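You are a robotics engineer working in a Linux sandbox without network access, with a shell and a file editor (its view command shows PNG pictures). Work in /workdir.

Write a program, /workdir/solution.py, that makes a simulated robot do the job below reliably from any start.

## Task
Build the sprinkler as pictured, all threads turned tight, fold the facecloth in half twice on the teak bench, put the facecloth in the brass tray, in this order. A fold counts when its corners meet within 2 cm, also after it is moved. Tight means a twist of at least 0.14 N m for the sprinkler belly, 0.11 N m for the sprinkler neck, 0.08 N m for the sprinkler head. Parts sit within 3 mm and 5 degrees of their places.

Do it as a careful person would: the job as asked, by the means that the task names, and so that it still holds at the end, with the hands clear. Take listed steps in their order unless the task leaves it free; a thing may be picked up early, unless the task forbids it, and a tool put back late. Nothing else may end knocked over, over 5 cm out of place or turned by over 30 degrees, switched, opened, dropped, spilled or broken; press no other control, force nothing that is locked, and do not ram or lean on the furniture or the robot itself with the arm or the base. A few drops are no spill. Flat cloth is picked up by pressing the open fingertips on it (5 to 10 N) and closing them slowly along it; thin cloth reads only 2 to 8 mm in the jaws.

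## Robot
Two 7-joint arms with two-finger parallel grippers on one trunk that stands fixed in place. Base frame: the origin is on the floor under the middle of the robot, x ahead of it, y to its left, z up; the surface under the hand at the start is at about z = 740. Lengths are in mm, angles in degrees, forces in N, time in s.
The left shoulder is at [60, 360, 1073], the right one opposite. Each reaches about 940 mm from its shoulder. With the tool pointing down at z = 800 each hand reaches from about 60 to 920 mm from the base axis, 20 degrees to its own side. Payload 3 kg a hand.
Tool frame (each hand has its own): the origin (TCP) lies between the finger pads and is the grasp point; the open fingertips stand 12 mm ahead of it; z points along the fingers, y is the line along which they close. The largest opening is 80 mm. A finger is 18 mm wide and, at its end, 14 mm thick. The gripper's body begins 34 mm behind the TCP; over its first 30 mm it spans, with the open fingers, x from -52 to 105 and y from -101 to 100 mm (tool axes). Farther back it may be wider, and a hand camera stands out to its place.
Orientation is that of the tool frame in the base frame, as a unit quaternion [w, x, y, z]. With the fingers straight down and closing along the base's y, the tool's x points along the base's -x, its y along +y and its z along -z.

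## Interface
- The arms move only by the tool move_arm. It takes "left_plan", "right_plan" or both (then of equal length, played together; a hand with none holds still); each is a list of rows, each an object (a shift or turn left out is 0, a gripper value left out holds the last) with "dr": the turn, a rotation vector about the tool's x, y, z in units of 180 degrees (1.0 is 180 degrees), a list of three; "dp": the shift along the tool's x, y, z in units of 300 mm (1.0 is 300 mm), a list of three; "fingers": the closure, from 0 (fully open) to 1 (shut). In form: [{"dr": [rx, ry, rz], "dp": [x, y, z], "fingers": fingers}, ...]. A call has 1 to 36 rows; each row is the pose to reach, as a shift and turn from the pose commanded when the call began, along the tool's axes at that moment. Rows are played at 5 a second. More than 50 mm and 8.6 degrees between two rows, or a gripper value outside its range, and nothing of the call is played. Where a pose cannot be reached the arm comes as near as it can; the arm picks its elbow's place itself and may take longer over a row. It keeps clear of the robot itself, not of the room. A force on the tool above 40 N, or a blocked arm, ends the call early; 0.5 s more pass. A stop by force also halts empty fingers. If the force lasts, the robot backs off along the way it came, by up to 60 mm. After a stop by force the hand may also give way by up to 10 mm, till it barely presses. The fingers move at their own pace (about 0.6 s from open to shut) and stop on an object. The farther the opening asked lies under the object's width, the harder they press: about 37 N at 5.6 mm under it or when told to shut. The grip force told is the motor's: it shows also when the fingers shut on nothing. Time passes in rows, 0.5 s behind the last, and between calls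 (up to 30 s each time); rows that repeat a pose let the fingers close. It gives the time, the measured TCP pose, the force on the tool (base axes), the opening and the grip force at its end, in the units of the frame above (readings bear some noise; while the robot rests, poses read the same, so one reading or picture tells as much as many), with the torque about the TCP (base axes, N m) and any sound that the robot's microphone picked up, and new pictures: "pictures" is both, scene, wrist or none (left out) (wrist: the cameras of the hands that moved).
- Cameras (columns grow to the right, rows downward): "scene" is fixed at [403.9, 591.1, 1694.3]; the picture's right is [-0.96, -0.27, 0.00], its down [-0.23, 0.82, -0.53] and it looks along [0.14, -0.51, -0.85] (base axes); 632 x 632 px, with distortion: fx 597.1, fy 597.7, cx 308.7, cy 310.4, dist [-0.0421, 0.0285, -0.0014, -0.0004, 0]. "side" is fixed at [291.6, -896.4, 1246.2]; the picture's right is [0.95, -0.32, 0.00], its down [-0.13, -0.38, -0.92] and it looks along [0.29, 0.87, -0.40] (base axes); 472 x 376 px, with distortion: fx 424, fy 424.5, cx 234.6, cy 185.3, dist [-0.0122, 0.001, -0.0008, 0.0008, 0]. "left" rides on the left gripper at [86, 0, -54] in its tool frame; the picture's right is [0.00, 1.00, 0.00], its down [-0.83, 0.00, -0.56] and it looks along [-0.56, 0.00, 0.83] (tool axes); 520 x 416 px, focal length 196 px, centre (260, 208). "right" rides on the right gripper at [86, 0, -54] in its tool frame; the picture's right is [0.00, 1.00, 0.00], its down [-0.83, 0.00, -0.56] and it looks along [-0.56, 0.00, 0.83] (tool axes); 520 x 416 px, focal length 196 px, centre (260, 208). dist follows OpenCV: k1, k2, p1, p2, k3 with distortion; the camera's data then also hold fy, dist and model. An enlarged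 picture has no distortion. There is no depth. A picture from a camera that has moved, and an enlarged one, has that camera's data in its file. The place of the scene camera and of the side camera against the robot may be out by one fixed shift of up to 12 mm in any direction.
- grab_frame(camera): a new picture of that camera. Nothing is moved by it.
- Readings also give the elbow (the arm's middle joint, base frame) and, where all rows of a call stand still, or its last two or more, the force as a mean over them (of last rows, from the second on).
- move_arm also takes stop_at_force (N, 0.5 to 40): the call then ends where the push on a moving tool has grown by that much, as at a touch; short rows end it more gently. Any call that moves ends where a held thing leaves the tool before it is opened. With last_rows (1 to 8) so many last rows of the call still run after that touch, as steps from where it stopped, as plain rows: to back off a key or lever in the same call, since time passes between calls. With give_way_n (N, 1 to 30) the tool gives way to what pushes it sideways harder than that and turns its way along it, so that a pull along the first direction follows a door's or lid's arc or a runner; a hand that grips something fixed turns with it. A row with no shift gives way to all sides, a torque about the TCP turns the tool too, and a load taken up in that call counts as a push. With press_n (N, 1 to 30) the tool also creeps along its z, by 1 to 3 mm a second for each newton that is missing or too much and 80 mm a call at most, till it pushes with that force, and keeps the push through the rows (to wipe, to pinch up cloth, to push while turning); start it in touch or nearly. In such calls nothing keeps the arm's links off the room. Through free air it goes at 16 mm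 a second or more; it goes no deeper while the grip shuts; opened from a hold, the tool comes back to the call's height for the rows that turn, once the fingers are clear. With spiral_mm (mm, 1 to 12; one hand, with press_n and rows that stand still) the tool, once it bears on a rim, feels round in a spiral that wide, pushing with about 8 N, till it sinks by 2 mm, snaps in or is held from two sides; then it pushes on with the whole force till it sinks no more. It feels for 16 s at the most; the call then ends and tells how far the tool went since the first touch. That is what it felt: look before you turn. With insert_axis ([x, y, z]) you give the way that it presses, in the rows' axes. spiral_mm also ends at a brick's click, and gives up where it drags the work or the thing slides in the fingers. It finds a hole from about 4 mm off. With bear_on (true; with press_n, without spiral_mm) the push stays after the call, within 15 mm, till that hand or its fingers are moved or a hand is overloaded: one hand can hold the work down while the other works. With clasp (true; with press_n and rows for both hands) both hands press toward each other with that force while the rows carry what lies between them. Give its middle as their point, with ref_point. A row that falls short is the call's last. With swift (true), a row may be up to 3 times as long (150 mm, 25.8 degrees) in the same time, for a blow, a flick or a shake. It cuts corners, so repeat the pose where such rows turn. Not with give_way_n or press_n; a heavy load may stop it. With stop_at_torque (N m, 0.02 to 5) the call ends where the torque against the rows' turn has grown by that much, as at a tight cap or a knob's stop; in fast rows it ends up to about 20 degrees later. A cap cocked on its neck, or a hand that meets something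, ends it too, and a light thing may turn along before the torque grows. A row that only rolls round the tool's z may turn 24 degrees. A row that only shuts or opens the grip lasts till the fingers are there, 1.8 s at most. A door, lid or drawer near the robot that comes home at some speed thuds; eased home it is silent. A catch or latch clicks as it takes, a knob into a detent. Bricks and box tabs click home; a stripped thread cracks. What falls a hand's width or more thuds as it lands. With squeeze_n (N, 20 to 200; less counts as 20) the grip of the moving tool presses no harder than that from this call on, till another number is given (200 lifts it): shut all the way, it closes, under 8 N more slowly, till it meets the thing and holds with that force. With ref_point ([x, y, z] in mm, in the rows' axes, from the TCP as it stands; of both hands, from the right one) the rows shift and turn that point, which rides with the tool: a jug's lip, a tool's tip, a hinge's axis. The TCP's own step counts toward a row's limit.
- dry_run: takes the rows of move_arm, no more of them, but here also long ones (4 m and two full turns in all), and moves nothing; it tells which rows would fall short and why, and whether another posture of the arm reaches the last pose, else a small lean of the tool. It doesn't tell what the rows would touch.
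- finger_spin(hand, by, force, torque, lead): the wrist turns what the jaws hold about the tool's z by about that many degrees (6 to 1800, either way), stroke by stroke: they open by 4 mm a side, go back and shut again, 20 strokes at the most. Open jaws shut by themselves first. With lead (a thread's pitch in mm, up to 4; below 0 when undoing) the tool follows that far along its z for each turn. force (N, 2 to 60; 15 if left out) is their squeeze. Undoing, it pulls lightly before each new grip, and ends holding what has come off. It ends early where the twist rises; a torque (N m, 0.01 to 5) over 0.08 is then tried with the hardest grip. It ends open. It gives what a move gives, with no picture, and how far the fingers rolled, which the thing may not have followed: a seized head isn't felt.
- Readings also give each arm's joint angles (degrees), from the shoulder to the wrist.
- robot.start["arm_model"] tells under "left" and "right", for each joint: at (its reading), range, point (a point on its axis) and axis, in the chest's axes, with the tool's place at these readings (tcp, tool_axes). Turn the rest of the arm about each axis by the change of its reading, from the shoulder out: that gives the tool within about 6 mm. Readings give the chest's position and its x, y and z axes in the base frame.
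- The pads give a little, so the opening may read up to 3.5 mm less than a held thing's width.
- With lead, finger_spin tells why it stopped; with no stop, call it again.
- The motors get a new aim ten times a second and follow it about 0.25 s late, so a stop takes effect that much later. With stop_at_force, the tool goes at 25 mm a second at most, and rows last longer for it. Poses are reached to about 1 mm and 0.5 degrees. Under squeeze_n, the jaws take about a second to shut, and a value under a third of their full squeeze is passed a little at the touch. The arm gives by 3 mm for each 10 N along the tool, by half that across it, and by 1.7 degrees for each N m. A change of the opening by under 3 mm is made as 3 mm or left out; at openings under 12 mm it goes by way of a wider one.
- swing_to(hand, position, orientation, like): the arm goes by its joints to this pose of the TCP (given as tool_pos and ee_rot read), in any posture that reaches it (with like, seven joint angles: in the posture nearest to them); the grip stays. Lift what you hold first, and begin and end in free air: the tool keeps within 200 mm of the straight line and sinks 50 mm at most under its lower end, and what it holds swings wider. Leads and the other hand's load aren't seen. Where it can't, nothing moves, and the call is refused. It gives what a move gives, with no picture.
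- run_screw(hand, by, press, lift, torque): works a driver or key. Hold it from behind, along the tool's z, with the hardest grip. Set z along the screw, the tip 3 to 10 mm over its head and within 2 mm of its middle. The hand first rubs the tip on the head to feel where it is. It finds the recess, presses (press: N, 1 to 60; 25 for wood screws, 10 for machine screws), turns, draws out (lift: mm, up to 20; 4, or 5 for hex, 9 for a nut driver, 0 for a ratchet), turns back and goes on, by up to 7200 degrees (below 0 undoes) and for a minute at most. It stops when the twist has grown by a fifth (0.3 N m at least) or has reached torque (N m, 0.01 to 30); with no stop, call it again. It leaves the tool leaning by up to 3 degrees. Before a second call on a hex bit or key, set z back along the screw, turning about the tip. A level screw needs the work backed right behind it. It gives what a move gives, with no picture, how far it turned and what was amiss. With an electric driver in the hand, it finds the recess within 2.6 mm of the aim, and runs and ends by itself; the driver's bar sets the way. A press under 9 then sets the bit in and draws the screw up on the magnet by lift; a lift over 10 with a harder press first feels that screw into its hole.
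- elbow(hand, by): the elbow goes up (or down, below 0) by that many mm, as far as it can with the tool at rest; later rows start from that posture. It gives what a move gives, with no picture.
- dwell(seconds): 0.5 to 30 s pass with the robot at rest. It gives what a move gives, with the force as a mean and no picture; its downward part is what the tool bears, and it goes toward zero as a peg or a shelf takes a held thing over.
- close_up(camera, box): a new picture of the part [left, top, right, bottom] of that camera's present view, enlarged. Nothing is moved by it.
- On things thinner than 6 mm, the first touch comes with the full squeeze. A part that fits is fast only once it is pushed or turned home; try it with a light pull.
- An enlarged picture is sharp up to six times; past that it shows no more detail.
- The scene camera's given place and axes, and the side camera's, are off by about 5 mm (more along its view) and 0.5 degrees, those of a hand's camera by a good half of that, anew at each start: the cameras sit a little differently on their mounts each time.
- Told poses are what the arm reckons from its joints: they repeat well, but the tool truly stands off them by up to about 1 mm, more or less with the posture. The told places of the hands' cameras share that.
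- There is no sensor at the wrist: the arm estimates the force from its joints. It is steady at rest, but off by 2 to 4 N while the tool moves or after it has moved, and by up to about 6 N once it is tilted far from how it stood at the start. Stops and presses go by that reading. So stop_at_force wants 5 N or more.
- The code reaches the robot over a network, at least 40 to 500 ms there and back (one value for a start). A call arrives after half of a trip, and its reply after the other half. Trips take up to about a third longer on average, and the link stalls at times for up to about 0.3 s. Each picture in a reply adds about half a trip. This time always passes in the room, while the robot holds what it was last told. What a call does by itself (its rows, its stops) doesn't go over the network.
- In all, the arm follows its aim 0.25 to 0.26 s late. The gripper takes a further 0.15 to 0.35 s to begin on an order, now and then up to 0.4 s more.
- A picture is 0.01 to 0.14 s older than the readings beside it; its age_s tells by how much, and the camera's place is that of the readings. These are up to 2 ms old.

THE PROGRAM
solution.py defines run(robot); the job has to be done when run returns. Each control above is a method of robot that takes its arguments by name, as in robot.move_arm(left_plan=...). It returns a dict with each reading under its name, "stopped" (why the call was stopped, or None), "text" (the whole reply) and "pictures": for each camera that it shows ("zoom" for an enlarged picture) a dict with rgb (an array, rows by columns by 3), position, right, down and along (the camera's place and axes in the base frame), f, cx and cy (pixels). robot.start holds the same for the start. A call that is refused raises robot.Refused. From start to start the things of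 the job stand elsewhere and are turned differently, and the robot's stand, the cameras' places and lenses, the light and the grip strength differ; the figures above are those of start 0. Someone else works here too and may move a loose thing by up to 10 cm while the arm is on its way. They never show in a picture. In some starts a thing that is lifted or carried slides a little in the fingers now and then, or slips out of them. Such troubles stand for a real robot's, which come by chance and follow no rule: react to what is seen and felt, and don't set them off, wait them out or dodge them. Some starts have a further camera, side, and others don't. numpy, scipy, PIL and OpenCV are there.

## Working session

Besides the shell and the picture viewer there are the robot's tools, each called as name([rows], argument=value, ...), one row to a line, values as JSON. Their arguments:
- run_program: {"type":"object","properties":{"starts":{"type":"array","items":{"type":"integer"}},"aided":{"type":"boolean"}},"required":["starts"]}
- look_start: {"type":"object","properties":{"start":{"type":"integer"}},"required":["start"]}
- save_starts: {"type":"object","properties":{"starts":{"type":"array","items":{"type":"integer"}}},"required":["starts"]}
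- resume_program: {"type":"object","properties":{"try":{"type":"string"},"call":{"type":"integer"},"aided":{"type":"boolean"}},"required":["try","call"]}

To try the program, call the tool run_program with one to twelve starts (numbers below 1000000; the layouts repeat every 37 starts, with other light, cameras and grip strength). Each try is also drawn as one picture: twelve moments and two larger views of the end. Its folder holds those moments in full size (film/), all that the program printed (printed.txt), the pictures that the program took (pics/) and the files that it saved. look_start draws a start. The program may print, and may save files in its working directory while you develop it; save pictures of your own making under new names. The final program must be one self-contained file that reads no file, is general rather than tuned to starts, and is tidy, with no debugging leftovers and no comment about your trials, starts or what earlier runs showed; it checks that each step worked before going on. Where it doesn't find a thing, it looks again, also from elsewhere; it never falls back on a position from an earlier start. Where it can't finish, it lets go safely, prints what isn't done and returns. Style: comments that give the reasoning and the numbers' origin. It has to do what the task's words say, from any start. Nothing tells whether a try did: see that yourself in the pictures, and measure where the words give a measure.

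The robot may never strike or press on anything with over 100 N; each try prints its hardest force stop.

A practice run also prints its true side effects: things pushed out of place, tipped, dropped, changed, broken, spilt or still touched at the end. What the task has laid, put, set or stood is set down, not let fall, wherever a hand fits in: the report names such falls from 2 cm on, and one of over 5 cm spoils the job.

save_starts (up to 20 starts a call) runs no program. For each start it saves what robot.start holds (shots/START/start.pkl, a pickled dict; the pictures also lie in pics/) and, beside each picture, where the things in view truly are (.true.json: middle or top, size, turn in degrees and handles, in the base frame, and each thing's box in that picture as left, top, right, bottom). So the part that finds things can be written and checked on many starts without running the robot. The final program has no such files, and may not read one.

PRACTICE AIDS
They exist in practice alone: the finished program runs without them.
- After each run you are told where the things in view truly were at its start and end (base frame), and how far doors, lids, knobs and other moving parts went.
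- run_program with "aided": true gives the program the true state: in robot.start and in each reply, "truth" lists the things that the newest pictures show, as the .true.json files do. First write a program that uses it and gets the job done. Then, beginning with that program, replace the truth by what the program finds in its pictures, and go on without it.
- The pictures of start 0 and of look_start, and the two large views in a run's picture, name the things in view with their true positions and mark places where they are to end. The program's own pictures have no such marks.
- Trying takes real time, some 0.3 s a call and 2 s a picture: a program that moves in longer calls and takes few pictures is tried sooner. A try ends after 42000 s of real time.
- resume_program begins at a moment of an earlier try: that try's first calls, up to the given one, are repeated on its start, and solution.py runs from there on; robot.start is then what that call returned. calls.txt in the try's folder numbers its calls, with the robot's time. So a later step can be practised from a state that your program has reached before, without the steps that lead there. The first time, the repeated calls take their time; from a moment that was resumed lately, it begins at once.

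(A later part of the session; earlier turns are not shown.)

```bash
cd /workdir && wc -l src/*.py && ls
```

```text
    83 src/00_head.py
    64 src/08_chain.py
   147 src/10_arms.py
   116 src/20_view.py
   190 src/30_shapes.py
    79 src/35_fit.py
   154 src/40_bench.py
   109 src/45_search.py
   135 src/50_room.py
   135 src/55_scout.py
   165 src/60_plan.py
   259 src/65_build.py
    97 src/70_cloth.py
   523 src/75_fold.py
    32 src/90_run.py
  2288 total
base.py
dev.py
e1.py
e10.py
e11.py
e12.py
e13.py
e14.py
e15.py
e16.py
e2.py
e20.py
e3.py
e4.py
e5.py
e6.py
e7.py
e8.py
e9.py
ec.py
ef.py
eg.py
kin.py
mk.sh
old
old_70_cloth_037.txt
old_75_fold_035.txt
old_75_fold_037.txt
old_75_fold_040.txt
old_75_fold_041.txt
pics
runs
shots
solution.py
src
start0
tools
v
```

```bash
cd /workdir && cat src/75_fold.py
```

```text
# ---------------------------------------------------------------- folding the facecloth
# Every pinch is made at a corner that lies flat on the bench. Drawn along by one corner, the cloth
# trails the opposite one. Spread between those two and laid down, it shows the other two. Spread
# by a long edge and laid down, it has the other long edge straight; taken up by that, it is laid
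# down again and folded back on itself. The right hand alone makes the second fold.
PARK = {hand: pose_at(SHOULDER[hand] + [530, 0, 20]) for hand in HANDS}
STRIP_YAW, TRAIL_YAW = -20.0, -35.0  # slanted, so that the right arm reaches past the left hand
REACH = (350.0, 770.0)  # from shoulder to wrist, with 30 mm to spare at the elbow's two ends
# A pinch: the jaws' opening, how far in from the edge it is made, its tilt and push, and the
# widths that the jaws then read. The inner finger stands on the cloth; the tilt brings the outer
# one down beside it, where it pushes the edges of all layers up. With both fingers on the cloth
# and close together, only the top layer is gathered.
Pinch = namedtuple('Pinch', 'opening inset tilt push least most')
TOPMOST = Pinch(40, 0, 0, 7, 1.5, 30)
LOOSE = Pinch(50, 21, 3, 8, 3.3, 28)
SINGLE = Pinch(44, 18, 3, 8, 3.3, 9)
FROM_CORNER = 14.0  # along the edge; the 18 mm finger then stands fully on the cloth
NEAR_FINGER, FAR_FINGER = 1, -1  # of the right hand, as it stands across the folded cloth


class Scoop:
    """A grasp of all layers at the end of the folded cloth that does not shift them on each other.

    The inner fingertip stands still on the pile. The outer finger slides along the bench and turns
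    the end up against it; to keep that finger down, the hand tilts as the jaws begin to close.
    """
    ACROSS = 24.0  # from the open edge: the nearer to the corners, the better they stay together

    def __init__(self, layers, opening):
        self.pile = 4 * layers + 0.5  # a layer is about 4 mm thick under a finger
        self.inset = opening - 5  # of the inner fingertip; the outer one starts beside the edge
        self.openings = np.linspace(opening, self.pile + 0.5, int((opening - self.pile - 0.5) / 3.5) + 1)
        self.tilts = np.degrees(np.arcsin(self.pile / (np.maximum(self.openings, 0.6 * opening) + 14)))
        # A layer reads 3.7 mm in the jaws, and half as much again if it is doubled there.
        self.least, self.most = 2.5 * layers, 5.5 * layers + 2

    def pose(self, edge, along, height, finger, step=-1, tilt=None):
        """The pose that has this fingertip there at a step of the closing, tilted as then or as given."""
        pose = pose_at((0, 0, 0), edge.yaw + 90, 0, finger * (self.tilts[step] if tilt is None else tilt))
        tip = axes_of(pose) @ [0, finger * self.openings[step] / 2, 12]
        return shifted(pose, edge.at(along, self.ACROSS, height) - tip)

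    def poses(self, edge, along, height, finger, tilt=None):
        return np.array([self.pose(edge, along, height, finger, step, tilt) for step in range(len(self.openings))])


DOUBLE, FOURFOLD = Scoop(2, 50), Scoop(4, 66)
TUNE = dict(land=50, aside=-9, high=22, tilt=0.0, drop=14, swing=9)
ELBOW_OUT = [-79, 47, 92, 137, -60, 71, -18]  # a posture of the right arm, over the pad


def leaned(hand, pose, least=0, level=False):
    """The pose, leant toward the shoulder, or away from it, as far as the arm needs to reach it.

    If the fingertips are to stay level with each other, it is leant about their line only.
    """
    away = heading(arm_heading(hand, pose) - pose[3])
    way = np.r_[0, 0, 0, 0, -np.sign(away[0]), 0] if level else np.r_[0, 0, 0, 0, -away[0], away[1]]
    leanings = [pose + lean * way for lean in sorted(range(-20, 26 if level else 32, 2), key=lambda lean: abs(lean - least))]
    stretches = np.array([norm(backed(leaning, WRIST_BACK)[:3] - SHOULDER[hand]) for leaning in leanings])
    return leanings[np.abs(stretches - stretches.clip(*REACH)).argmin()]


def check(condition, otherwise):
    if not condition:
        raise Mishap(otherwise)


class Folder:
    """Folds the facecloth twice between the tray and the bench's right end, and lays it in the tray."""

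    def __init__(self, arms, eyes, room):
        self.arms, self.eyes, self.room = arms, eyes, room
        self.front, self.end = room.layout.front, room.layout.wall - BENCH_LENGTH
        self.calibrated = False
        self.attempt = 0
        self.free_corner = (np.zeros(3), np.inf)  # about where, and within what, a single corner lies
        self.hang = np.ones(2)  # how far the cloth hangs from each hand, as a share of what it should

    def fold(self):
        """Returns whether the cloth lies folded in the tray. After a mishap it starts afresh."""
        for self.attempt in range(12):
            try:
                probe('done', (self, self.put_in_tray(self.fold_across(self.fold_lengthwise(self.spread_out())))))
                return True
            except Mishap as mishap:
                print(f'Facecloth: {mishap}.')
        return False

    def spread_out(self):
        """Gets the cloth from any state to hang from both hands by a long edge. Returns their span."""
        self.let_go()
        if not self.calibrated:
            self.calibrate()
        self.find_tray()
        for _ in range(3):
            if self.draw_out():
                break
        else:
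            raise Mishap('no corner came free')
        self.take_diagonal()
        return self.take_long_edge()

    def holds(self, hand):
        return TOPMOST.least < self.arms.width(hand) < TOPMOST.most - 2

    def go(self, hand, pose, opening=None):
        travel(self.arms, self.room, hand, pose, opening)

    def calibrate(self):
        """Measures how the right camera sits on its hand, with the sprinkler as the mark."""
        stack = self.room.parts['foot']
        spot = at_height(stack.centre + [-60, -260, 0], 1060)
        views = []
        for turn in (-25, 25):
            self.go('right', pose_at(spot, bearing(stack.centre - spot) + turn), WIDE_OPEN)
            views.append(self.eyes.closer('right', stack.envelope(18)))
        mount = np.zeros(6)
        align(views, stack, (0, 0, 0, 0), (12, 8, 6, 4, 3, 2, 1.5, 1, 0.7, 0.7), mount)
        log('  mount right', mount[:3], np.degrees(mount[3:]), edge_support(views, stack))
        if edge_support(views, stack) > SURE:  # else the told place, some 3 mm off, has to do
            self.eyes.mount['right'] = mount
        self.calibrated = True

    def pinch(self, hand, pose, inward, pinch):
        """Presses the open fingertips on the cloth and closes them. Returns whether they hold it.

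        `pose` stands on the cloth's edge; `inward` is the bearing from there into the cloth.
        """
        arms, inward = self.arms, heading(inward)
        side = np.sign(axes_of(pose)[:, 1] @ inward)
        pose = at_height(pose, BENCH + 16) + np.r_[pinch.inset * inward, 0, 0, side * pinch.tilt]
        pose = leaned(hand, pose, level=True)
        # The tray is light: a finger that hooks its rim would drag it away.
        tips = pose[:3] + np.linspace(-1, 1, 9)[:, None] * (pinch.opening / 2 + 14) * inward
        check(np.abs(self.room.layout.tray.outside(tips)).min() > 12, "it lies too near the tray's rim")
        arms.move(hand, at_height(pose, BENCH + 80), opening=pinch.opening)
        arms.feel(hand, shifted(pose, UP * pinch.opening / 2 * np.sin(np.radians(pinch.tilt))))
        arms.grip([hand], pinch.opening, press_n=pinch.push)
        pressed = arms.pose(hand)[2] - BENCH
        for _ in range(3):  # a fold that shifts between the jaws ends the call early
            width = min(arms.width(hand), pinch.opening)
            openings = np.r_[np.linspace(width, 0, int(width / 5) + 1), [0] * 4]
            if arms.play({hand: [{'fingers': closure(opening)} for opening in openings]}, press_n=pinch.push):
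                break
        log('  pinched', hand, pinch.opening, 'z', pressed, arms.pose(hand)[2] - BENCH, 'w', arms.width(hand), 'lean', pose[4])
        if pinch.least < arms.width(hand) < pinch.most:
            return True
        self.release([hand], pinch.opening)
        return False

    def release(self, hands, opening):
        """Opens the jaws slowly, and rises slowly till the cloth has slid off the fingers."""
        arms = self.arms
        arms.open_slowly(hands, opening, 7)
        arms.glide({hand: [shifted(arms.pose(hand), UP * rise) for rise in (35, 110)] for hand in hands}, stride=15)

    def let_go(self):
        """Sets down what the hands hold, and parks the left one."""
        arms = self.arms
        self.hang[:] = 1
        holding = [hand for hand in HANDS if self.holds(hand)]
        if holding:
            arms.glide({hand: [at_height(arms.pose(hand), min(arms.pose(hand)[2], BENCH + 60))] for hand in holding},
                       stride=15)
            self.release(holding, 48)
        for hand, aside in (('right', -60), ('left', 60)):  # up and apart, as far as they get
            pose = shifted(arms.pose(hand), [0, aside * (arms.pose(hand)[2] < 1000), 0])
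            arms.glide({hand: [leaned(hand, at_height(pose, max(pose[2], BENCH + 200)))]})
        self.park_left()

    def park_left(self):
        # Dodging the right arm, the left elbow may have sunk; drawn back so, it would meet the wall.
        self.arms.raise_elbow('left')
        self.go('left', PARK['left'], WIDE_OPEN)
        straighten(self.arms, self.room, 'left', 25)

    def strip_edge(self):
        """Where the open edge of the first fold is to lie: as far left as the tray lets it."""
        start = np.array([max(self.front + 75, 395), 0, 0])  # nearer, the right arm is too bent
        edge = Edge(start, start + heading(STRIP_YAW))
        past = ((self.room.layout.tray.corners() - edge.start) @ edge.axes[1]).max() + 42
        start = edge.start + [0, past / edge.axes[1, 1], 0]
        return Edge(start, start + CLOTH_LONG * edge.axes[0])

    def trail_line(self):
        """The line that the cloth is drawn along: its sides then stay off the tray."""
        edge = self.strip_edge()
        start = edge.at(0, 45 + max(110 - self.room.layout.tray.outside(edge.at(0, 45)), 0))
        return Edge(start, start + 420 * heading(TRAIL_YAW))

    def corner_near(self, hand, spot, reach, ways):
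        square = Oblong(spot, 0, (2 * reach + 80,) * 2)
        chart = Chart(spot - reach - 45, spot + reach + 45, 1.5)
        return find_corner(self.eyes.closer(hand, square.corners()), chart,
                           norm(chart.points(BENCH) - spot) < reach, ways)

    def take_corner(self, hand, corner, yaws):
        """Pinches a corner, closing square to one of its edges. Returns it, or None.

        Of the four yaws that do so, each try takes the one nearest to its entry in `yaws`.
        """
        for wished in yaws:
            yaw = wished + (corner.way + 90 - wished) % 90 - 45
            self.arms.move(hand, leaned(hand, pose_at(corner.tip + UP * 100, yaw), level=True), opening=WIDE_OPEN)
            corner = self.corner_near(hand, corner.tip, 30, corner.way + np.arange(-21, 22, 3))
            probe('corner', corner)
            if corner.clear < 0.5:
                return None
            inward, along = sorted(corner.way + np.array([135, 225]), key=lambda way: abs(heading(way) @ heading(yaw)))
            yaw += (inward - yaw) % 180 - 90
            if self.pinch(hand, pose_at(corner.tip + FROM_CORNER * heading(along), yaw), inward, LOOSE):
                return corner
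        return None

    def find_heap(self):
        """Looks at the cloth from above. Returns the picture, a chart, and on that the cloth and
        the places where the jaws can come down."""
        straighten(self.arms, self.room, 'right', 25)  # drawing the cloth out winds it up by much
        aside = heading(137 * self.attempt) * min(15 * self.attempt, 30)
        self.go('right', pose_at(np.array([self.front + 300, self.end + 230, 1100]) + aside, pitch=15), WIDE_OPEN)
        view = self.eyes.whole('right')
        chart = Chart((self.front - 40, self.end - 150), (self.front + 640, self.end + 720), 1.5)
        points = chart.points(BENCH)
        heap = largest_patch(chart.draw([view], pink_measure, BENCH + 10) > 0.2)
        check(heap.sum() > 3000, 'the cloth was not seen')
        # The jaws must come down within reach, on the bench or in the tray, not astride its rim.
        out = norm(points - at_height(SHOULDER['right'], BENCH))
        level = np.abs(self.room.layout.tray.outside(points)) > 40
        return view, chart, heap, level & (points[..., 0] > self.front + 25) & (290 < out) & (out < 800)

    def pick_up(self):
        """Lifts the cloth by a corner, and returns that; or else by its top layer, so that it falls open."""
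        view, chart, heap, level = self.find_heap()
        points = chart.points(BENCH)
        (spot, reach), self.free_corner = self.free_corner, (np.zeros(3), 0)
        if spot is None:  # the end that trailed
            spot = points[heap][(points[heap] @ heading(TRAIL_YAW)).argmin()]
        near_pink = ndimage.distance_transform_edt(~heap) * chart.step < 45  # the hem is not pink
        corner = find_corner(view, chart, level & near_pink & (norm(points - spot) < reach),
                             range(-180, 180, 6), white=0.5 * np.isinf(reach))
        log('  heap', heap.sum(), corner.tip, corner.way, corner.clear, 'reach', reach)
        if corner.clear > 0.6:
            # With its camera outside the corner, the hand has its body over the least cloth.
            yaw = np.clip(wrap(corner.way + 180 - 45) + 45, -40, 130)
            self.go('right', leaned('right', pose_at(corner.tip + UP * 170, yaw)))
            corner = self.take_corner('right', corner, (yaw, yaw + 90 * np.sign(45.5 - yaw)))
        else:
            corner = None
        if not corner:
            self.take_top_layer(chart, heap, level)
        # Rising over the heap's middle takes the cloth up without dragging it about.
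        pose = self.arms.pose('right')
        over = [leaned('right', pose_at(at_height((points[heap].mean(0) + pose[:3]) / 2, z), pose[3]))
                for z in (1000, 1180, 1260)]
        self.arms.move('right', *over, stride=25)
        return corner

    def take_top_layer(self, chart, heap, level):
        points, depth = chart.points(BENCH), ndimage.distance_transform_edt(heap) * level * chart.step
        # Held off its middle, the cloth hangs with one corner lower than the rest.
        inner = points[depth >= min(32, 0.8 * depth.max())]
        for k, opening in enumerate((40, 40, 50, 60)):
            spot = inner[(inner @ heading(TRAIL_YAW + 180 + 40 * ((self.attempt + k + 1) % 3 - 1))).argmax()]
            yaw = 70 - 45 * ((self.attempt + k) % 3)
            self.go('right', leaned('right', pose_at(spot + UP * 170, yaw)))
            if self.pinch('right', pose_at(spot, yaw), yaw + 90, TOPMOST._replace(opening=opening)):
                return
< truncated lines 271-282 >
... 490), (60, 415), (230, 330), (350, 250), (410, 190))], stride=20)
        check(self.holds('right'), 'it slipped from the hand')
        if not corner:
            arms.move('right', leaned('right', pose_at(line.at(470, 50, 90), yaw)), stride=20)
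            probe('drawn', line)
            self.let_go()
            self.free_corner = (None, 45)
        return bool(corner)

    def take_diagonal(self):
        """The left hand takes the corner that trails."""
        arms, line = self.arms, self.trail_line()
        arms.raise_elbow('right')
        # The left hand comes in low and leaning back, under the right elbow.
        self.go('left', leaned('left', pose_at(line.at(0, -220, 200), line.yaw), 20), WIDE_OPEN)
        arms.move('left', leaned('left', pose_at(line.at(0, -20, 190), line.yaw), 20))
        corner = self.corner_near('left', line.at(70, 30), 150, line.yaw + 180 + np.arange(-70, 71, 5))
        log('  trailing', (corner.tip - line.start) @ line.axes.T, corner.way - line.yaw - 180, corner.clear, 'yaw', arms.pose('right')[3])
        probe('trail', line)
        check(corner.clear > 0.5, 'no corner trailed')
        self.free_corner = (corner.tip, 60)
        check(norm((arms.pose('right')[:3] - corner.tip)[:2]) > 290, 'it did not hang by a corner')
        check(self.take_corner('left', corner, (-45, -45, -80)), 'the pinches missed the trailing corner')
        self.free_corner = (corner.tip, 0)

    def both(self, edge, span, *stations, lean_above=190):
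        """Ways for both hands, a span apart along an edge, through (across, height) stations."""
        ways = {hand: [] for hand in HANDS}
        for across, height in stations:
            half = np.sqrt(span ** 2 - np.ptp(height * self.hang) ** 2) / 2
            for hand, side, share in zip(HANDS, (-1, 1), self.hang):
                pose = pose_at(edge.at(edge.length / 2 + side * half, across, height * share), edge.yaw + 90 * (side + 1))
                # Held high, the left hand leans back to keep out of the right arm's way.
                ways[hand].append(leaned(hand, pose, 18 * (hand == 'left' and height > lean_above)))
        return ways

    def span(self):
        return norm((self.arms.pose('left') - self.arms.pose('right'))[:3])

    def carry_both(self, edge, span, *stations, stride=20, **options):
        self.arms.move_all(self.both(edge, span, *stations, **options), stride=stride)
        check(all(map(self.holds, HANDS)), 'it slipped from a hand')

    def take_long_edge(self):
        """Lays the cloth down from its diagonal, changes the right hand to the next corner and
        spreads the long edge that this gives. Returns the hands' span."""
        arms, line = self.arms, self.trail_line()
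        span = line.length  # the diagonal less the two pinches; on the bias the cloth stretches easily
        arms.move('left', leaned('left', shifted(arms.pose('left'), UP * 70), 10), stride=20)
        self.carry_both(line, span, (-40, 300), (-125, 280))
        # The two free corners hang 200 mm under the diagonal, each a third of the way from one end.
        self.carry_both(line, span, (-115, 235), (-50, 205), (35, 165), (100, 110), (110, 55), lean_above=0)
        self.release(['right'], 48)
        straighten(arms, self.room, 'right', 60)  # wound up, the arm would come to meet the left one
        arms.move('right', leaned('right', pose_at(line.at(255, -20, 170), 180)), opening=WIDE_OPEN)
        corner = self.corner_near('right', line.at(300, -60), 100, line.yaw + 80 + np.arange(-35, 36, 5))
        stripe = stripe_shown(self.eyes.whole('right'), corner)
        log('  third', (corner.tip - line.start) @ line.axes.T, corner.way - line.yaw - 80, corner.clear, 'stripe', stripe)
        probe('third', line)
        check(corner.clear > 0.6, 'no third corner was seen')
        if stripe < 0.03:
            # The other half would hook over the edge. Hung by that half's corner, it falls the other way.
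            self.free_corner = (line.at(120, -30), 90)
            raise Mishap('its halves fell the wrong way round')
        check(self.take_corner('right', corner, (165, 165, 120)), 'the pinches missed the third corner')
        arms.move('right', leaned('right', shifted(arms.pose('right'), UP * 80)), stride=20)
        edge = self.strip_edge()
        self.carry_both(edge, min(self.span(), 330), (40, 330))
        taut = not arms.glide(self.both(edge, 410, (40, 330)), stride=1.5, stop_at_force=6)
        log('  stretched', taut, self.span(), [arms.width(hand) for hand in HANDS])
        probe('stretched', edge)
        check(taut and self.span() > 320, 'the hands did not hold a long edge')
        return self.span() - 8

    def find_tail(self, least_clear=0.945, slack=12):
        """The trailing edge, or None if it is not straight; and how clear its two corners are.

        A corner that is tucked under is blunt, and it makes the edge shorter.
        """
        edge = self.strip_edge()
        near, far = [self.corner_near(hand, edge.at(along + 10, 25), 75, edge.yaw + way + np.arange(-30, 31, 3))
                     for hand, along, way in (('left', 0, 135), ('right', CLOTH_LONG, 45))]
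        tail, clear = Edge(near.tip, far.tip), np.array([near.clear, far.clear])
        log('  tail', (near.tip - edge.start) @ edge.axes.T, (far.tip - edge.start) @ edge.axes.T, tail.length,
            near.way - tail.yaw - 135, far.way - tail.yaw - 45, near.clear, far.clear, 'hang', self.hang)
        probe('tail', tail)
        return tail if clear.min() > least_clear and abs(tail.length - CLOTH_LONG) < slack else None, clear

    def lay_tail(self, span):
        """Draws the hanging cloth down to the right till its lower edge lies straight. Returns that."""
        edge = self.strip_edge()
        for _ in range(5):
            # Set down steeply, the edge would tuck under; so it touches at a slant and is drawn on.
            self.carry_both(edge, span, (-25, 305), (-25, 288), stride=15)
            drawn = 115 + 25 * (self.hang.min() < 1)  # a lower hand must go farther to draw as much
            self.carry_both(edge, span, (0, 268), (60, 246), (drawn, 205), (drawn + 15, 130), stride=25)
            tail, clear = self.find_tail()
            if tail:
                return tail
            self.carry_both(edge, span, (80, 230), (20, 305))
            # Where the jaws have gathered more cloth, the corner hangs higher and touches too late.
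            self.hang[clear.argmin()] -= 0.11
        raise Mishap('its edge did not come to lie straight')

    def change_edges(self, span):
        """Lets the held edge go and takes the cloth up by the straight one. Returns the new span."""
        arms, edge = self.arms, self.strip_edge()
        # Let go this far out, the upper part falls clear of the edge.
        self.carry_both(edge, span, (195, 100), (200, 55))
        self.release(HANDS, SINGLE.opening)
        self.hang[:] = 1
        for _ in range(4):
            arms.move_all(self.both(edge, CLOTH_LONG - 2 * FROM_CORNER, (90, 160)))
            tail = self.find_tail(0.9, 15)[0]
            check(tail, 'its edge did not stay straight')
            span = tail.length - 2 * FROM_CORNER
            arms.move_all(self.both(tail, span, (0, 100)))
            if self.pinch('left', pose_at(tail.at(FROM_CORNER, 0), tail.yaw), tail.yaw - 90, SINGLE):
                if self.pinch('right', pose_at(tail.at(FROM_CORNER + span, 0), tail.yaw + 180), tail.yaw - 90, SINGLE):
                    self.carry_both(tail, span - 2, (45, 60), (70, 200), (15, 305))
                    return span - 2
                self.release(['left'], SINGLE.opening)
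        raise Mishap('the pinches missed its corners')

    def fold_lengthwise(self, span):
        """Lays one long edge on the other. Returns the open edge of the strip."""
        self.lay_tail(span)
        for _ in range(4):  # only pinches made on a straight edge hold the cloth truly enough
            span = self.change_edges(span)
            tail = self.lay_tail(span)
            if self.hang.min() == 1 and abs(tail.yaw - STRIP_YAW) < 2.5:
                break
        else:
            raise Mishap('it did not hang evenly')
        # Let go just over the lower layer, the pinched rim flips out 26 mm beyond the jaws. The
        # upper layer is laid a little toward the robot: in the second fold it has the shorter way.
        aim = Edge(tail.at(-9, 29), tail.at(tail.length - 9, 37))
        self.carry_both(aim, span, (25, 65), (0, 38), (0, 26), stride=10)
        self.release(HANDS, SINGLE.opening)
        self.arms.move('left', leaned('left', pose_at(tail.at(FROM_CORNER, -170, 280), tail.yaw), 10))
        self.park_left()
        return self.inspect(tail, 2)

    def inspect(self, edge, layers, floor=0.0):
        """Looks straight down on the folded cloth. Returns its open edge, if the layers match."""
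        length, width = 2 * CLOTH_LONG / layers, CLOTH_SHORT / 2
        self.arms.move('right', pose_at(edge.at(length / 4 + 100, width / 2, 190), edge.yaw + 90, 10), opening=WIDE_OPEN)
        view = self.eyes.closer('right', edge.at([-40, length + 40], [[-40], [width + 40]]).reshape(-1, 3))
        corners, full = measure_piece(view, edge, length, width, floor + layers * CLOTH_THICK)
        lengths, widths = corners[[1, 3], 0] - corners[[0, 2], 0], corners[2:, 1] - corners[:2, 1]
        log('  piece', corners, full, 'L', lengths, 'W', widths)
        probe('piece', edge)
        # A layer that lies off its place makes the outline longer or wider by about as much.
        check(np.abs(lengths - length).max() < 20 and np.abs(widths - width).max() < 15 and full > 0.93,
              'its layers did not match')
        return Edge(edge.at(*corners[0]), edge.at(*corners[1]))

    def scoop_up(self, scoop, edge, along, finger):
        """Scoops with the inner fingertip this far along an edge. Returns whether all layers are held."""
        arms, poses = self.arms, scoop.poses(edge, along, scoop.pile, finger)
        arms.move('right', shifted(poses[0], UP * 60), opening=scoop.openings[0])
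        arms.feel('right', shifted(poses[0], UP))
        arms.grip(['right'], scoop.openings[0], press_n=10)
        poses += arms.pose('right') - poses[0]
        # The jaws are slower than the arm, so their orders run a row ahead.
        openings = np.r_[scoop.openings[1:], scoop.pile - 3.5, scoop.pile - 7.5, [0] * 4]
        rows = arms.rows('right', np.vstack([poses[:1], poses, poses[[-1] * 4]]))
        if not arms.play({'right': [{**row, 'fingers': closure(opening)} for row, opening in zip(rows, openings)]},
                         press_n=10):
            arms.grip(['right'], 0)
        log('  pinched right', scoop.openings[0], 'z', poses[0][2] - BENCH, arms.pose('right')[2] - poses[-1][2], 'w', arms.width('right'), 'q6', arms.joints('right')[5])
        probe('scooped', edge)
        if scoop.least < arms.width('right') < scoop.most:
            return True
        self.let_down(scoop, scoop.poses(edge, along, scoop.pile + 5, finger))
        return False

    def let_down(self, scoop, poses):
        """Goes through the poses of a scoop backward, which lays the end flat again, and rises."""
        arms, poses = self.arms, poses[::-1]
        arms.move('right', poses[0], stride=12)
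        rows = arms.rows('right', np.vstack([poses[:1], poses, poses[-1:]]))
        openings = np.r_[scoop.openings[-2::-1], [scoop.openings[0]] * 3]
        arms.play({'right': [{**row, 'fingers': closure(opening)} for row, opening in zip(rows, openings)]})
        arms.move('right', shifted(poses[-1], UP * 35), pose_at(poses[-1][:3] + UP * 100, poses[-1][3]), stride=15)

    def fold_across(self, strip):
        """Lays the strip's far end on its near end. Returns the open edge of the pad."""
        self.arms.swing('right', ELBOW_OUT)
        for _ in range(3):
            if self.scoop_up(DOUBLE, strip, strip.length - DOUBLE.inset, NEAR_FINGER):
                break
            strip = self.inspect(strip, 2)
        else:
            raise Mishap('the scoops missed a layer')
        # The end goes over in an arch, a little lower than would pull at the fold.
        self.arms.move('right', DOUBLE.pose(strip, strip.length - DOUBLE.inset - 15, 48, NEAR_FINGER),
                       DOUBLE.pose(strip, strip.length / 2, 138, FAR_FINGER, tilt=0), stride=12)
        probe('arch', strip)
        pad = Edge(strip.at(0, TUNE['aside']), strip.at(CLOTH_LONG / 2, TUNE['aside']))
        self.arms.move('right', DOUBLE.pose(pad, TUNE['land'] + 30, 63, FAR_FINGER, tilt=TUNE['tilt']), stride=12)
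        check(self.holds('right'), 'it slipped from the hand')
        self.let_down(DOUBLE, DOUBLE.poses(pad, TUNE['land'], TUNE['high'], FAR_FINGER, tilt=TUNE['tilt']))
        return self.inspect(pad, 4)

    def find_tray(self):
        layout = self.room.layout
        self.go('right', pose_at(at_height(layout.tray.centre, 1060) + [0, -80, 0], 70), WIDE_OPEN)
        layout.tray = find_tray([self.eyes.whole('right')])
        probe('tray', layout.tray)
        return layout.tray

    def put_in_tray(self, pad):
        """Takes the pad by its open end, which keeps the corners together, and lays it in the tray."""
        tray, floor, inset = self.find_tray(), TRAY_FLOOR - BENCH, FOURFOLD.inset
        self.go('right', pose_at(pad.at(150, 70, 190), pad.yaw + 90))
        # This near the shoulder the forearm would line up with the fingers, and the wrist lose a joint.
        self.arms.swing('right', ELBOW_OUT)
        log('  swung', self.arms.joints('right'), self.arms.pose('right'))
        for _ in range(3):
            pad = self.inspect(pad, 4)
            if self.scoop_up(FOURFOLD, pad, inset, FAR_FINGER):
                break
        else:
            raise Mishap('the scoops missed a layer')

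        def carry(edge, *stations, stride):
            self.arms.move('right', *[FOURFOLD.pose(edge, *station, FAR_FINGER) for station in stations], stride=stride)
            check(self.holds('right'), 'it slipped from the hand')

        # The far corner hangs 180 mm under the jaws; the pad is peeled off and laid on at a slant.
        carry(pad, (inset + 12, 55), (163, 182), (183, 222), stride=12)
        probe('lifted', pad)
        start = tray.centre + np.array([-pad.length, CLOTH_SHORT / 2]) / 2 @ tray.axes
        # Held off its middle, the pad hangs askew, and lands turned to the left by 9 degrees.
        line = Edge(start, start + heading(tray.yaw - TUNE['swing']))
        carry(line, (233, 242), (233, 212), stride=25)
        carry(line, (223, 182), (173, 142), stride=15)
        carry(line, (inset + 40, floor + 75), stride=12)
        # Tilted the other way, the jaws let the lowest layer fall open before it touches the floor.
        self.let_down(FOURFOLD, FOURFOLD.poses(line, inset + 5, floor + FOURFOLD.pile + TUNE['drop'], FAR_FINGER, -22))
        return self.inspect(Edge(start, start + tray.axes[0]), 4, floor)
```

```bash
cd /workdir && sed -n 268,286p src/75_fold.py; cat src/70_cloth.py; cat src/90_run.py
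```

```text
            self.go('right', leaned('right', pose_at(spot + UP * 170, yaw)))
            if self.pinch('right', pose_at(spot, yaw), yaw + 90, TOPMOST._replace(opening=opening)):
                return
        raise Mishap('the pinches missed it')

    def draw_out(self):
        """Takes the cloth up and draws it down along the trail line. Returns whether it is held by a corner."""
        arms, line = self.arms, self.trail_line()
        corner = self.pick_up()
        # With the held corner pointing the way, the opposite one hangs behind and comes down flat.
        yaw = np.clip(wrap(arms.pose('right')[3] + line.yaw + 10 - corner.way - 40) + 40, -85, 170) if corner else 55
        arms.move('right', pose_at(line.at(-130, 0, 520), yaw), stride=25, turn=6)
        # That corner hangs some 460 mm down. It touches at a slant and is drawn on, lest it tuck under.
        arms.move('right', *[leaned('right', pose_at(line.at(along, 0, height), yaw)) for along, height in (
            (-110, 490), (60, 415), (230, 330), (350, 250), (410, 190))], stride=20)
        check(self.holds('right'), 'it slipped from the hand')
        if not corner:
            arms.move('right', leaned('right', pose_at(line.at(470, 50, 90), yaw)), stride=20)
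            probe('drawn', line)


# ---------------------------------------------------------------- the facecloth in pictures
CLOTH_LONG, CLOTH_SHORT, CLOTH_THICK = 397.0, 280.0, 5.0  # measured from pictures
HEM_HUE = np.array([-0.22, 0.33])

Corner = namedtuple('Corner', 'tip way clear')  # `way` is the bearing that the tip points along


def cloth_measure(view):
    """Above 0 on the cloth, pink or white; below 0 on teak, brass, the floor and the green table."""
    red, blue = tint(view).transpose(2, 0, 1)
    return np.clip(np.minimum(blue - 0.22 - 0.55 * np.maximum(red + 0.1, 0), red + 0.36) / 0.035, -1, 1)


def pink_measure(view):
    """Above 0 on the pink alone, even against the red floor; 0 where glare leaves no hue."""
    red, blue = view.hue.transpose(2, 0, 1)
    pink = np.clip(np.minimum(red + blue - 0.28, 2 * blue + 0.25) / 0.12, -1, 1)
    return np.where(view.rgb[..., 0] > 250, np.maximum(pink, 0), pink)


def largest_patch(mask):
    labels = ndimage.label(ndimage.binary_opening(mask, iterations=2))[0]
    return labels == np.bincount(labels.ravel(), minlength=2)[1:].argmax() + 1


def wedge(first, last, size):
    """Weights, on a grid of 1.5 mm, just inside and just outside the angle between two bearings."""
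    near = Chart([-45] * 2, [46] * 2, 1.5).points(0.0)
    outside = (near @ np.transpose([heading(first - 90), heading(last + 90)])).max(-1)
    weight = np.abs(outside) * np.exp(-0.5 * ((outside / 3.5) ** 2 + (norm(near) / size) ** 2))
    return [np.float32(part / part.sum()) for part in (weight * (outside < 0), weight * (outside > 0))]


def find_corner(view, chart, allowed, ways, white=0.0):
    """The clearest right angle in the outline of cloth that lies flat on the bench.

    `white` is the weight given to a white hem in the corner: a fold can look like a corner too.
    """
    level = BENCH + CLOTH_THICK / 2
    drawn = chart.draw([view], cloth_measure, level)
    hem = chart.draw([view], lambda view: likeness(tint(view), HEM_HUE), level)
    corners = []
    for way in ways:
        inner, outer = wedge(way + 135, way + 225, 22)
        clear = cv2.filter2D(drawn, -1, (inner - outer) / 2)
        score = allowed * (clear + white * cv2.filter2D(hem, -1, inner)) / (1 + white / 2)
        i, j = np.unravel_index(score.argmax(), score.shape)
        corners.append(Corner(np.array([chart.x[i], chart.y[j], BENCH]), way, score[i, j]))
    return max(corners, key=lambda corner: corner.clear)


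class Edge:
    """A straight edge on the bench, with axes along it, across it to its right, and up."""

    def __init__(self, start, end):
        self.start, self.length = at_height(start, BENCH), norm((end - start)[:2])
        self.yaw = bearing(end - start)
        self.axes = np.array([heading(self.yaw), heading(self.yaw - 90), UP])

    def at(self, along, across, height=0.0):
        return self.start + np.stack(np.broadcast_arrays(along, across, height), -1) @ self.axes


def stripe_shown(view, corner):
    """How much white shows in the middle of the long edge that runs off to a corner's left.

    The stripe ends there, unless another part of the cloth lies over it.
    """
    edge = Edge(corner.tip, corner.tip + heading(corner.way + 135))
    pixels = view.project(edge.at(*np.mgrid[155:235, -45:-2], CLOTH_THICK))
    return (sample(np.float32(likeness(tint(view), HEM_HUE)), pixels) * view.shows(pixels)).mean()


def measure_piece(view, edge, length, width, height):
    """The four corners of the folded cloth that lies along an edge, and how well it fills them.

    The corners come as (along, across): both on the edge's own side, then both on the other.
    """
    along, across = np.mgrid[-50:length + 50:1.0, -50:width + 50:1.0]
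    pixels = view.project(edge.at(along, across, height))
    cloth = sample(np.float32(cloth_measure(view)), pixels) * view.shows(pixels) > 0
    # Past the bench's edge the robot's grey foot may show; it has the hem's hue but is darker.
    red = sample(view.rgb[..., 0].copy(), pixels)
    cloth = largest_patch(cloth & (red > 0.62 * np.percentile(red * cloth, 80)))
    if cloth.sum() < length * width / 2:
        raise Mishap('the cloth was not where it had been laid')
    cells = np.c_[along[cloth], across[cloth]]
    corners = []
    for way in np.array([(-1, -1), (1, -1), (-1, 1), (1, 1)]):
        # Each corner is where the two edges near it meet; its very tip may be round.
        outward = cells * way
        near = outward[(outward > outward[outward.sum(1).argmax()] - 45).all(1)]
        corners.append(np.percentile(near, 99, axis=0) * way)
    corners = np.array(corners)
    return corners, len(cells) / cv2.contourArea(np.float32(corners[[0, 1, 3, 2]]))


# ---------------------------------------------------------------- the job
def leave_off(arms, let_go):
    """Ends with nothing in the hands and with the hands clear, as far as the arms can still move."""
    for _ in range(3):
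        try:
            return let_go()
        except Mishap as mishap:
            print(f'Letting go: {mishap}.')
    for hand in HANDS:  # the plain way: down till what is held bears on something, open, and up
        with contextlib.suppress(Mishap):
            if arms.reply[hand + '_finger_force'] > 5:
                arms.feel(hand, at_height(arms.pose(hand), BENCH + 25))
                arms.grip([hand], WIDE_OPEN)
            arms.rise(hand, OVER_ALL)


def run(robot):
    arms = Arms(robot)
    eyes = Eyes(arms)
    builder = Builder(arms, eyes)
    if not builder.build():
        # The steps have to be taken in their order, so the cloth stays as it lies.
        leave_off(arms, builder.free_the_hand)
        missing = ', '.join(step.shape.name for step in STEPS[builder.built:])
        print(f'Not done: the sprinkler (it lacks: {missing}), folding the facecloth, putting it in the tray.')
        return
    folder = Folder(arms, eyes, builder.room)
    folded = folder.fold()
    leave_off(arms, folder.let_go)
    print('Done.' if folded else 'The sprinkler is built. Not done: folding the facecloth, putting it in the tray.')
```

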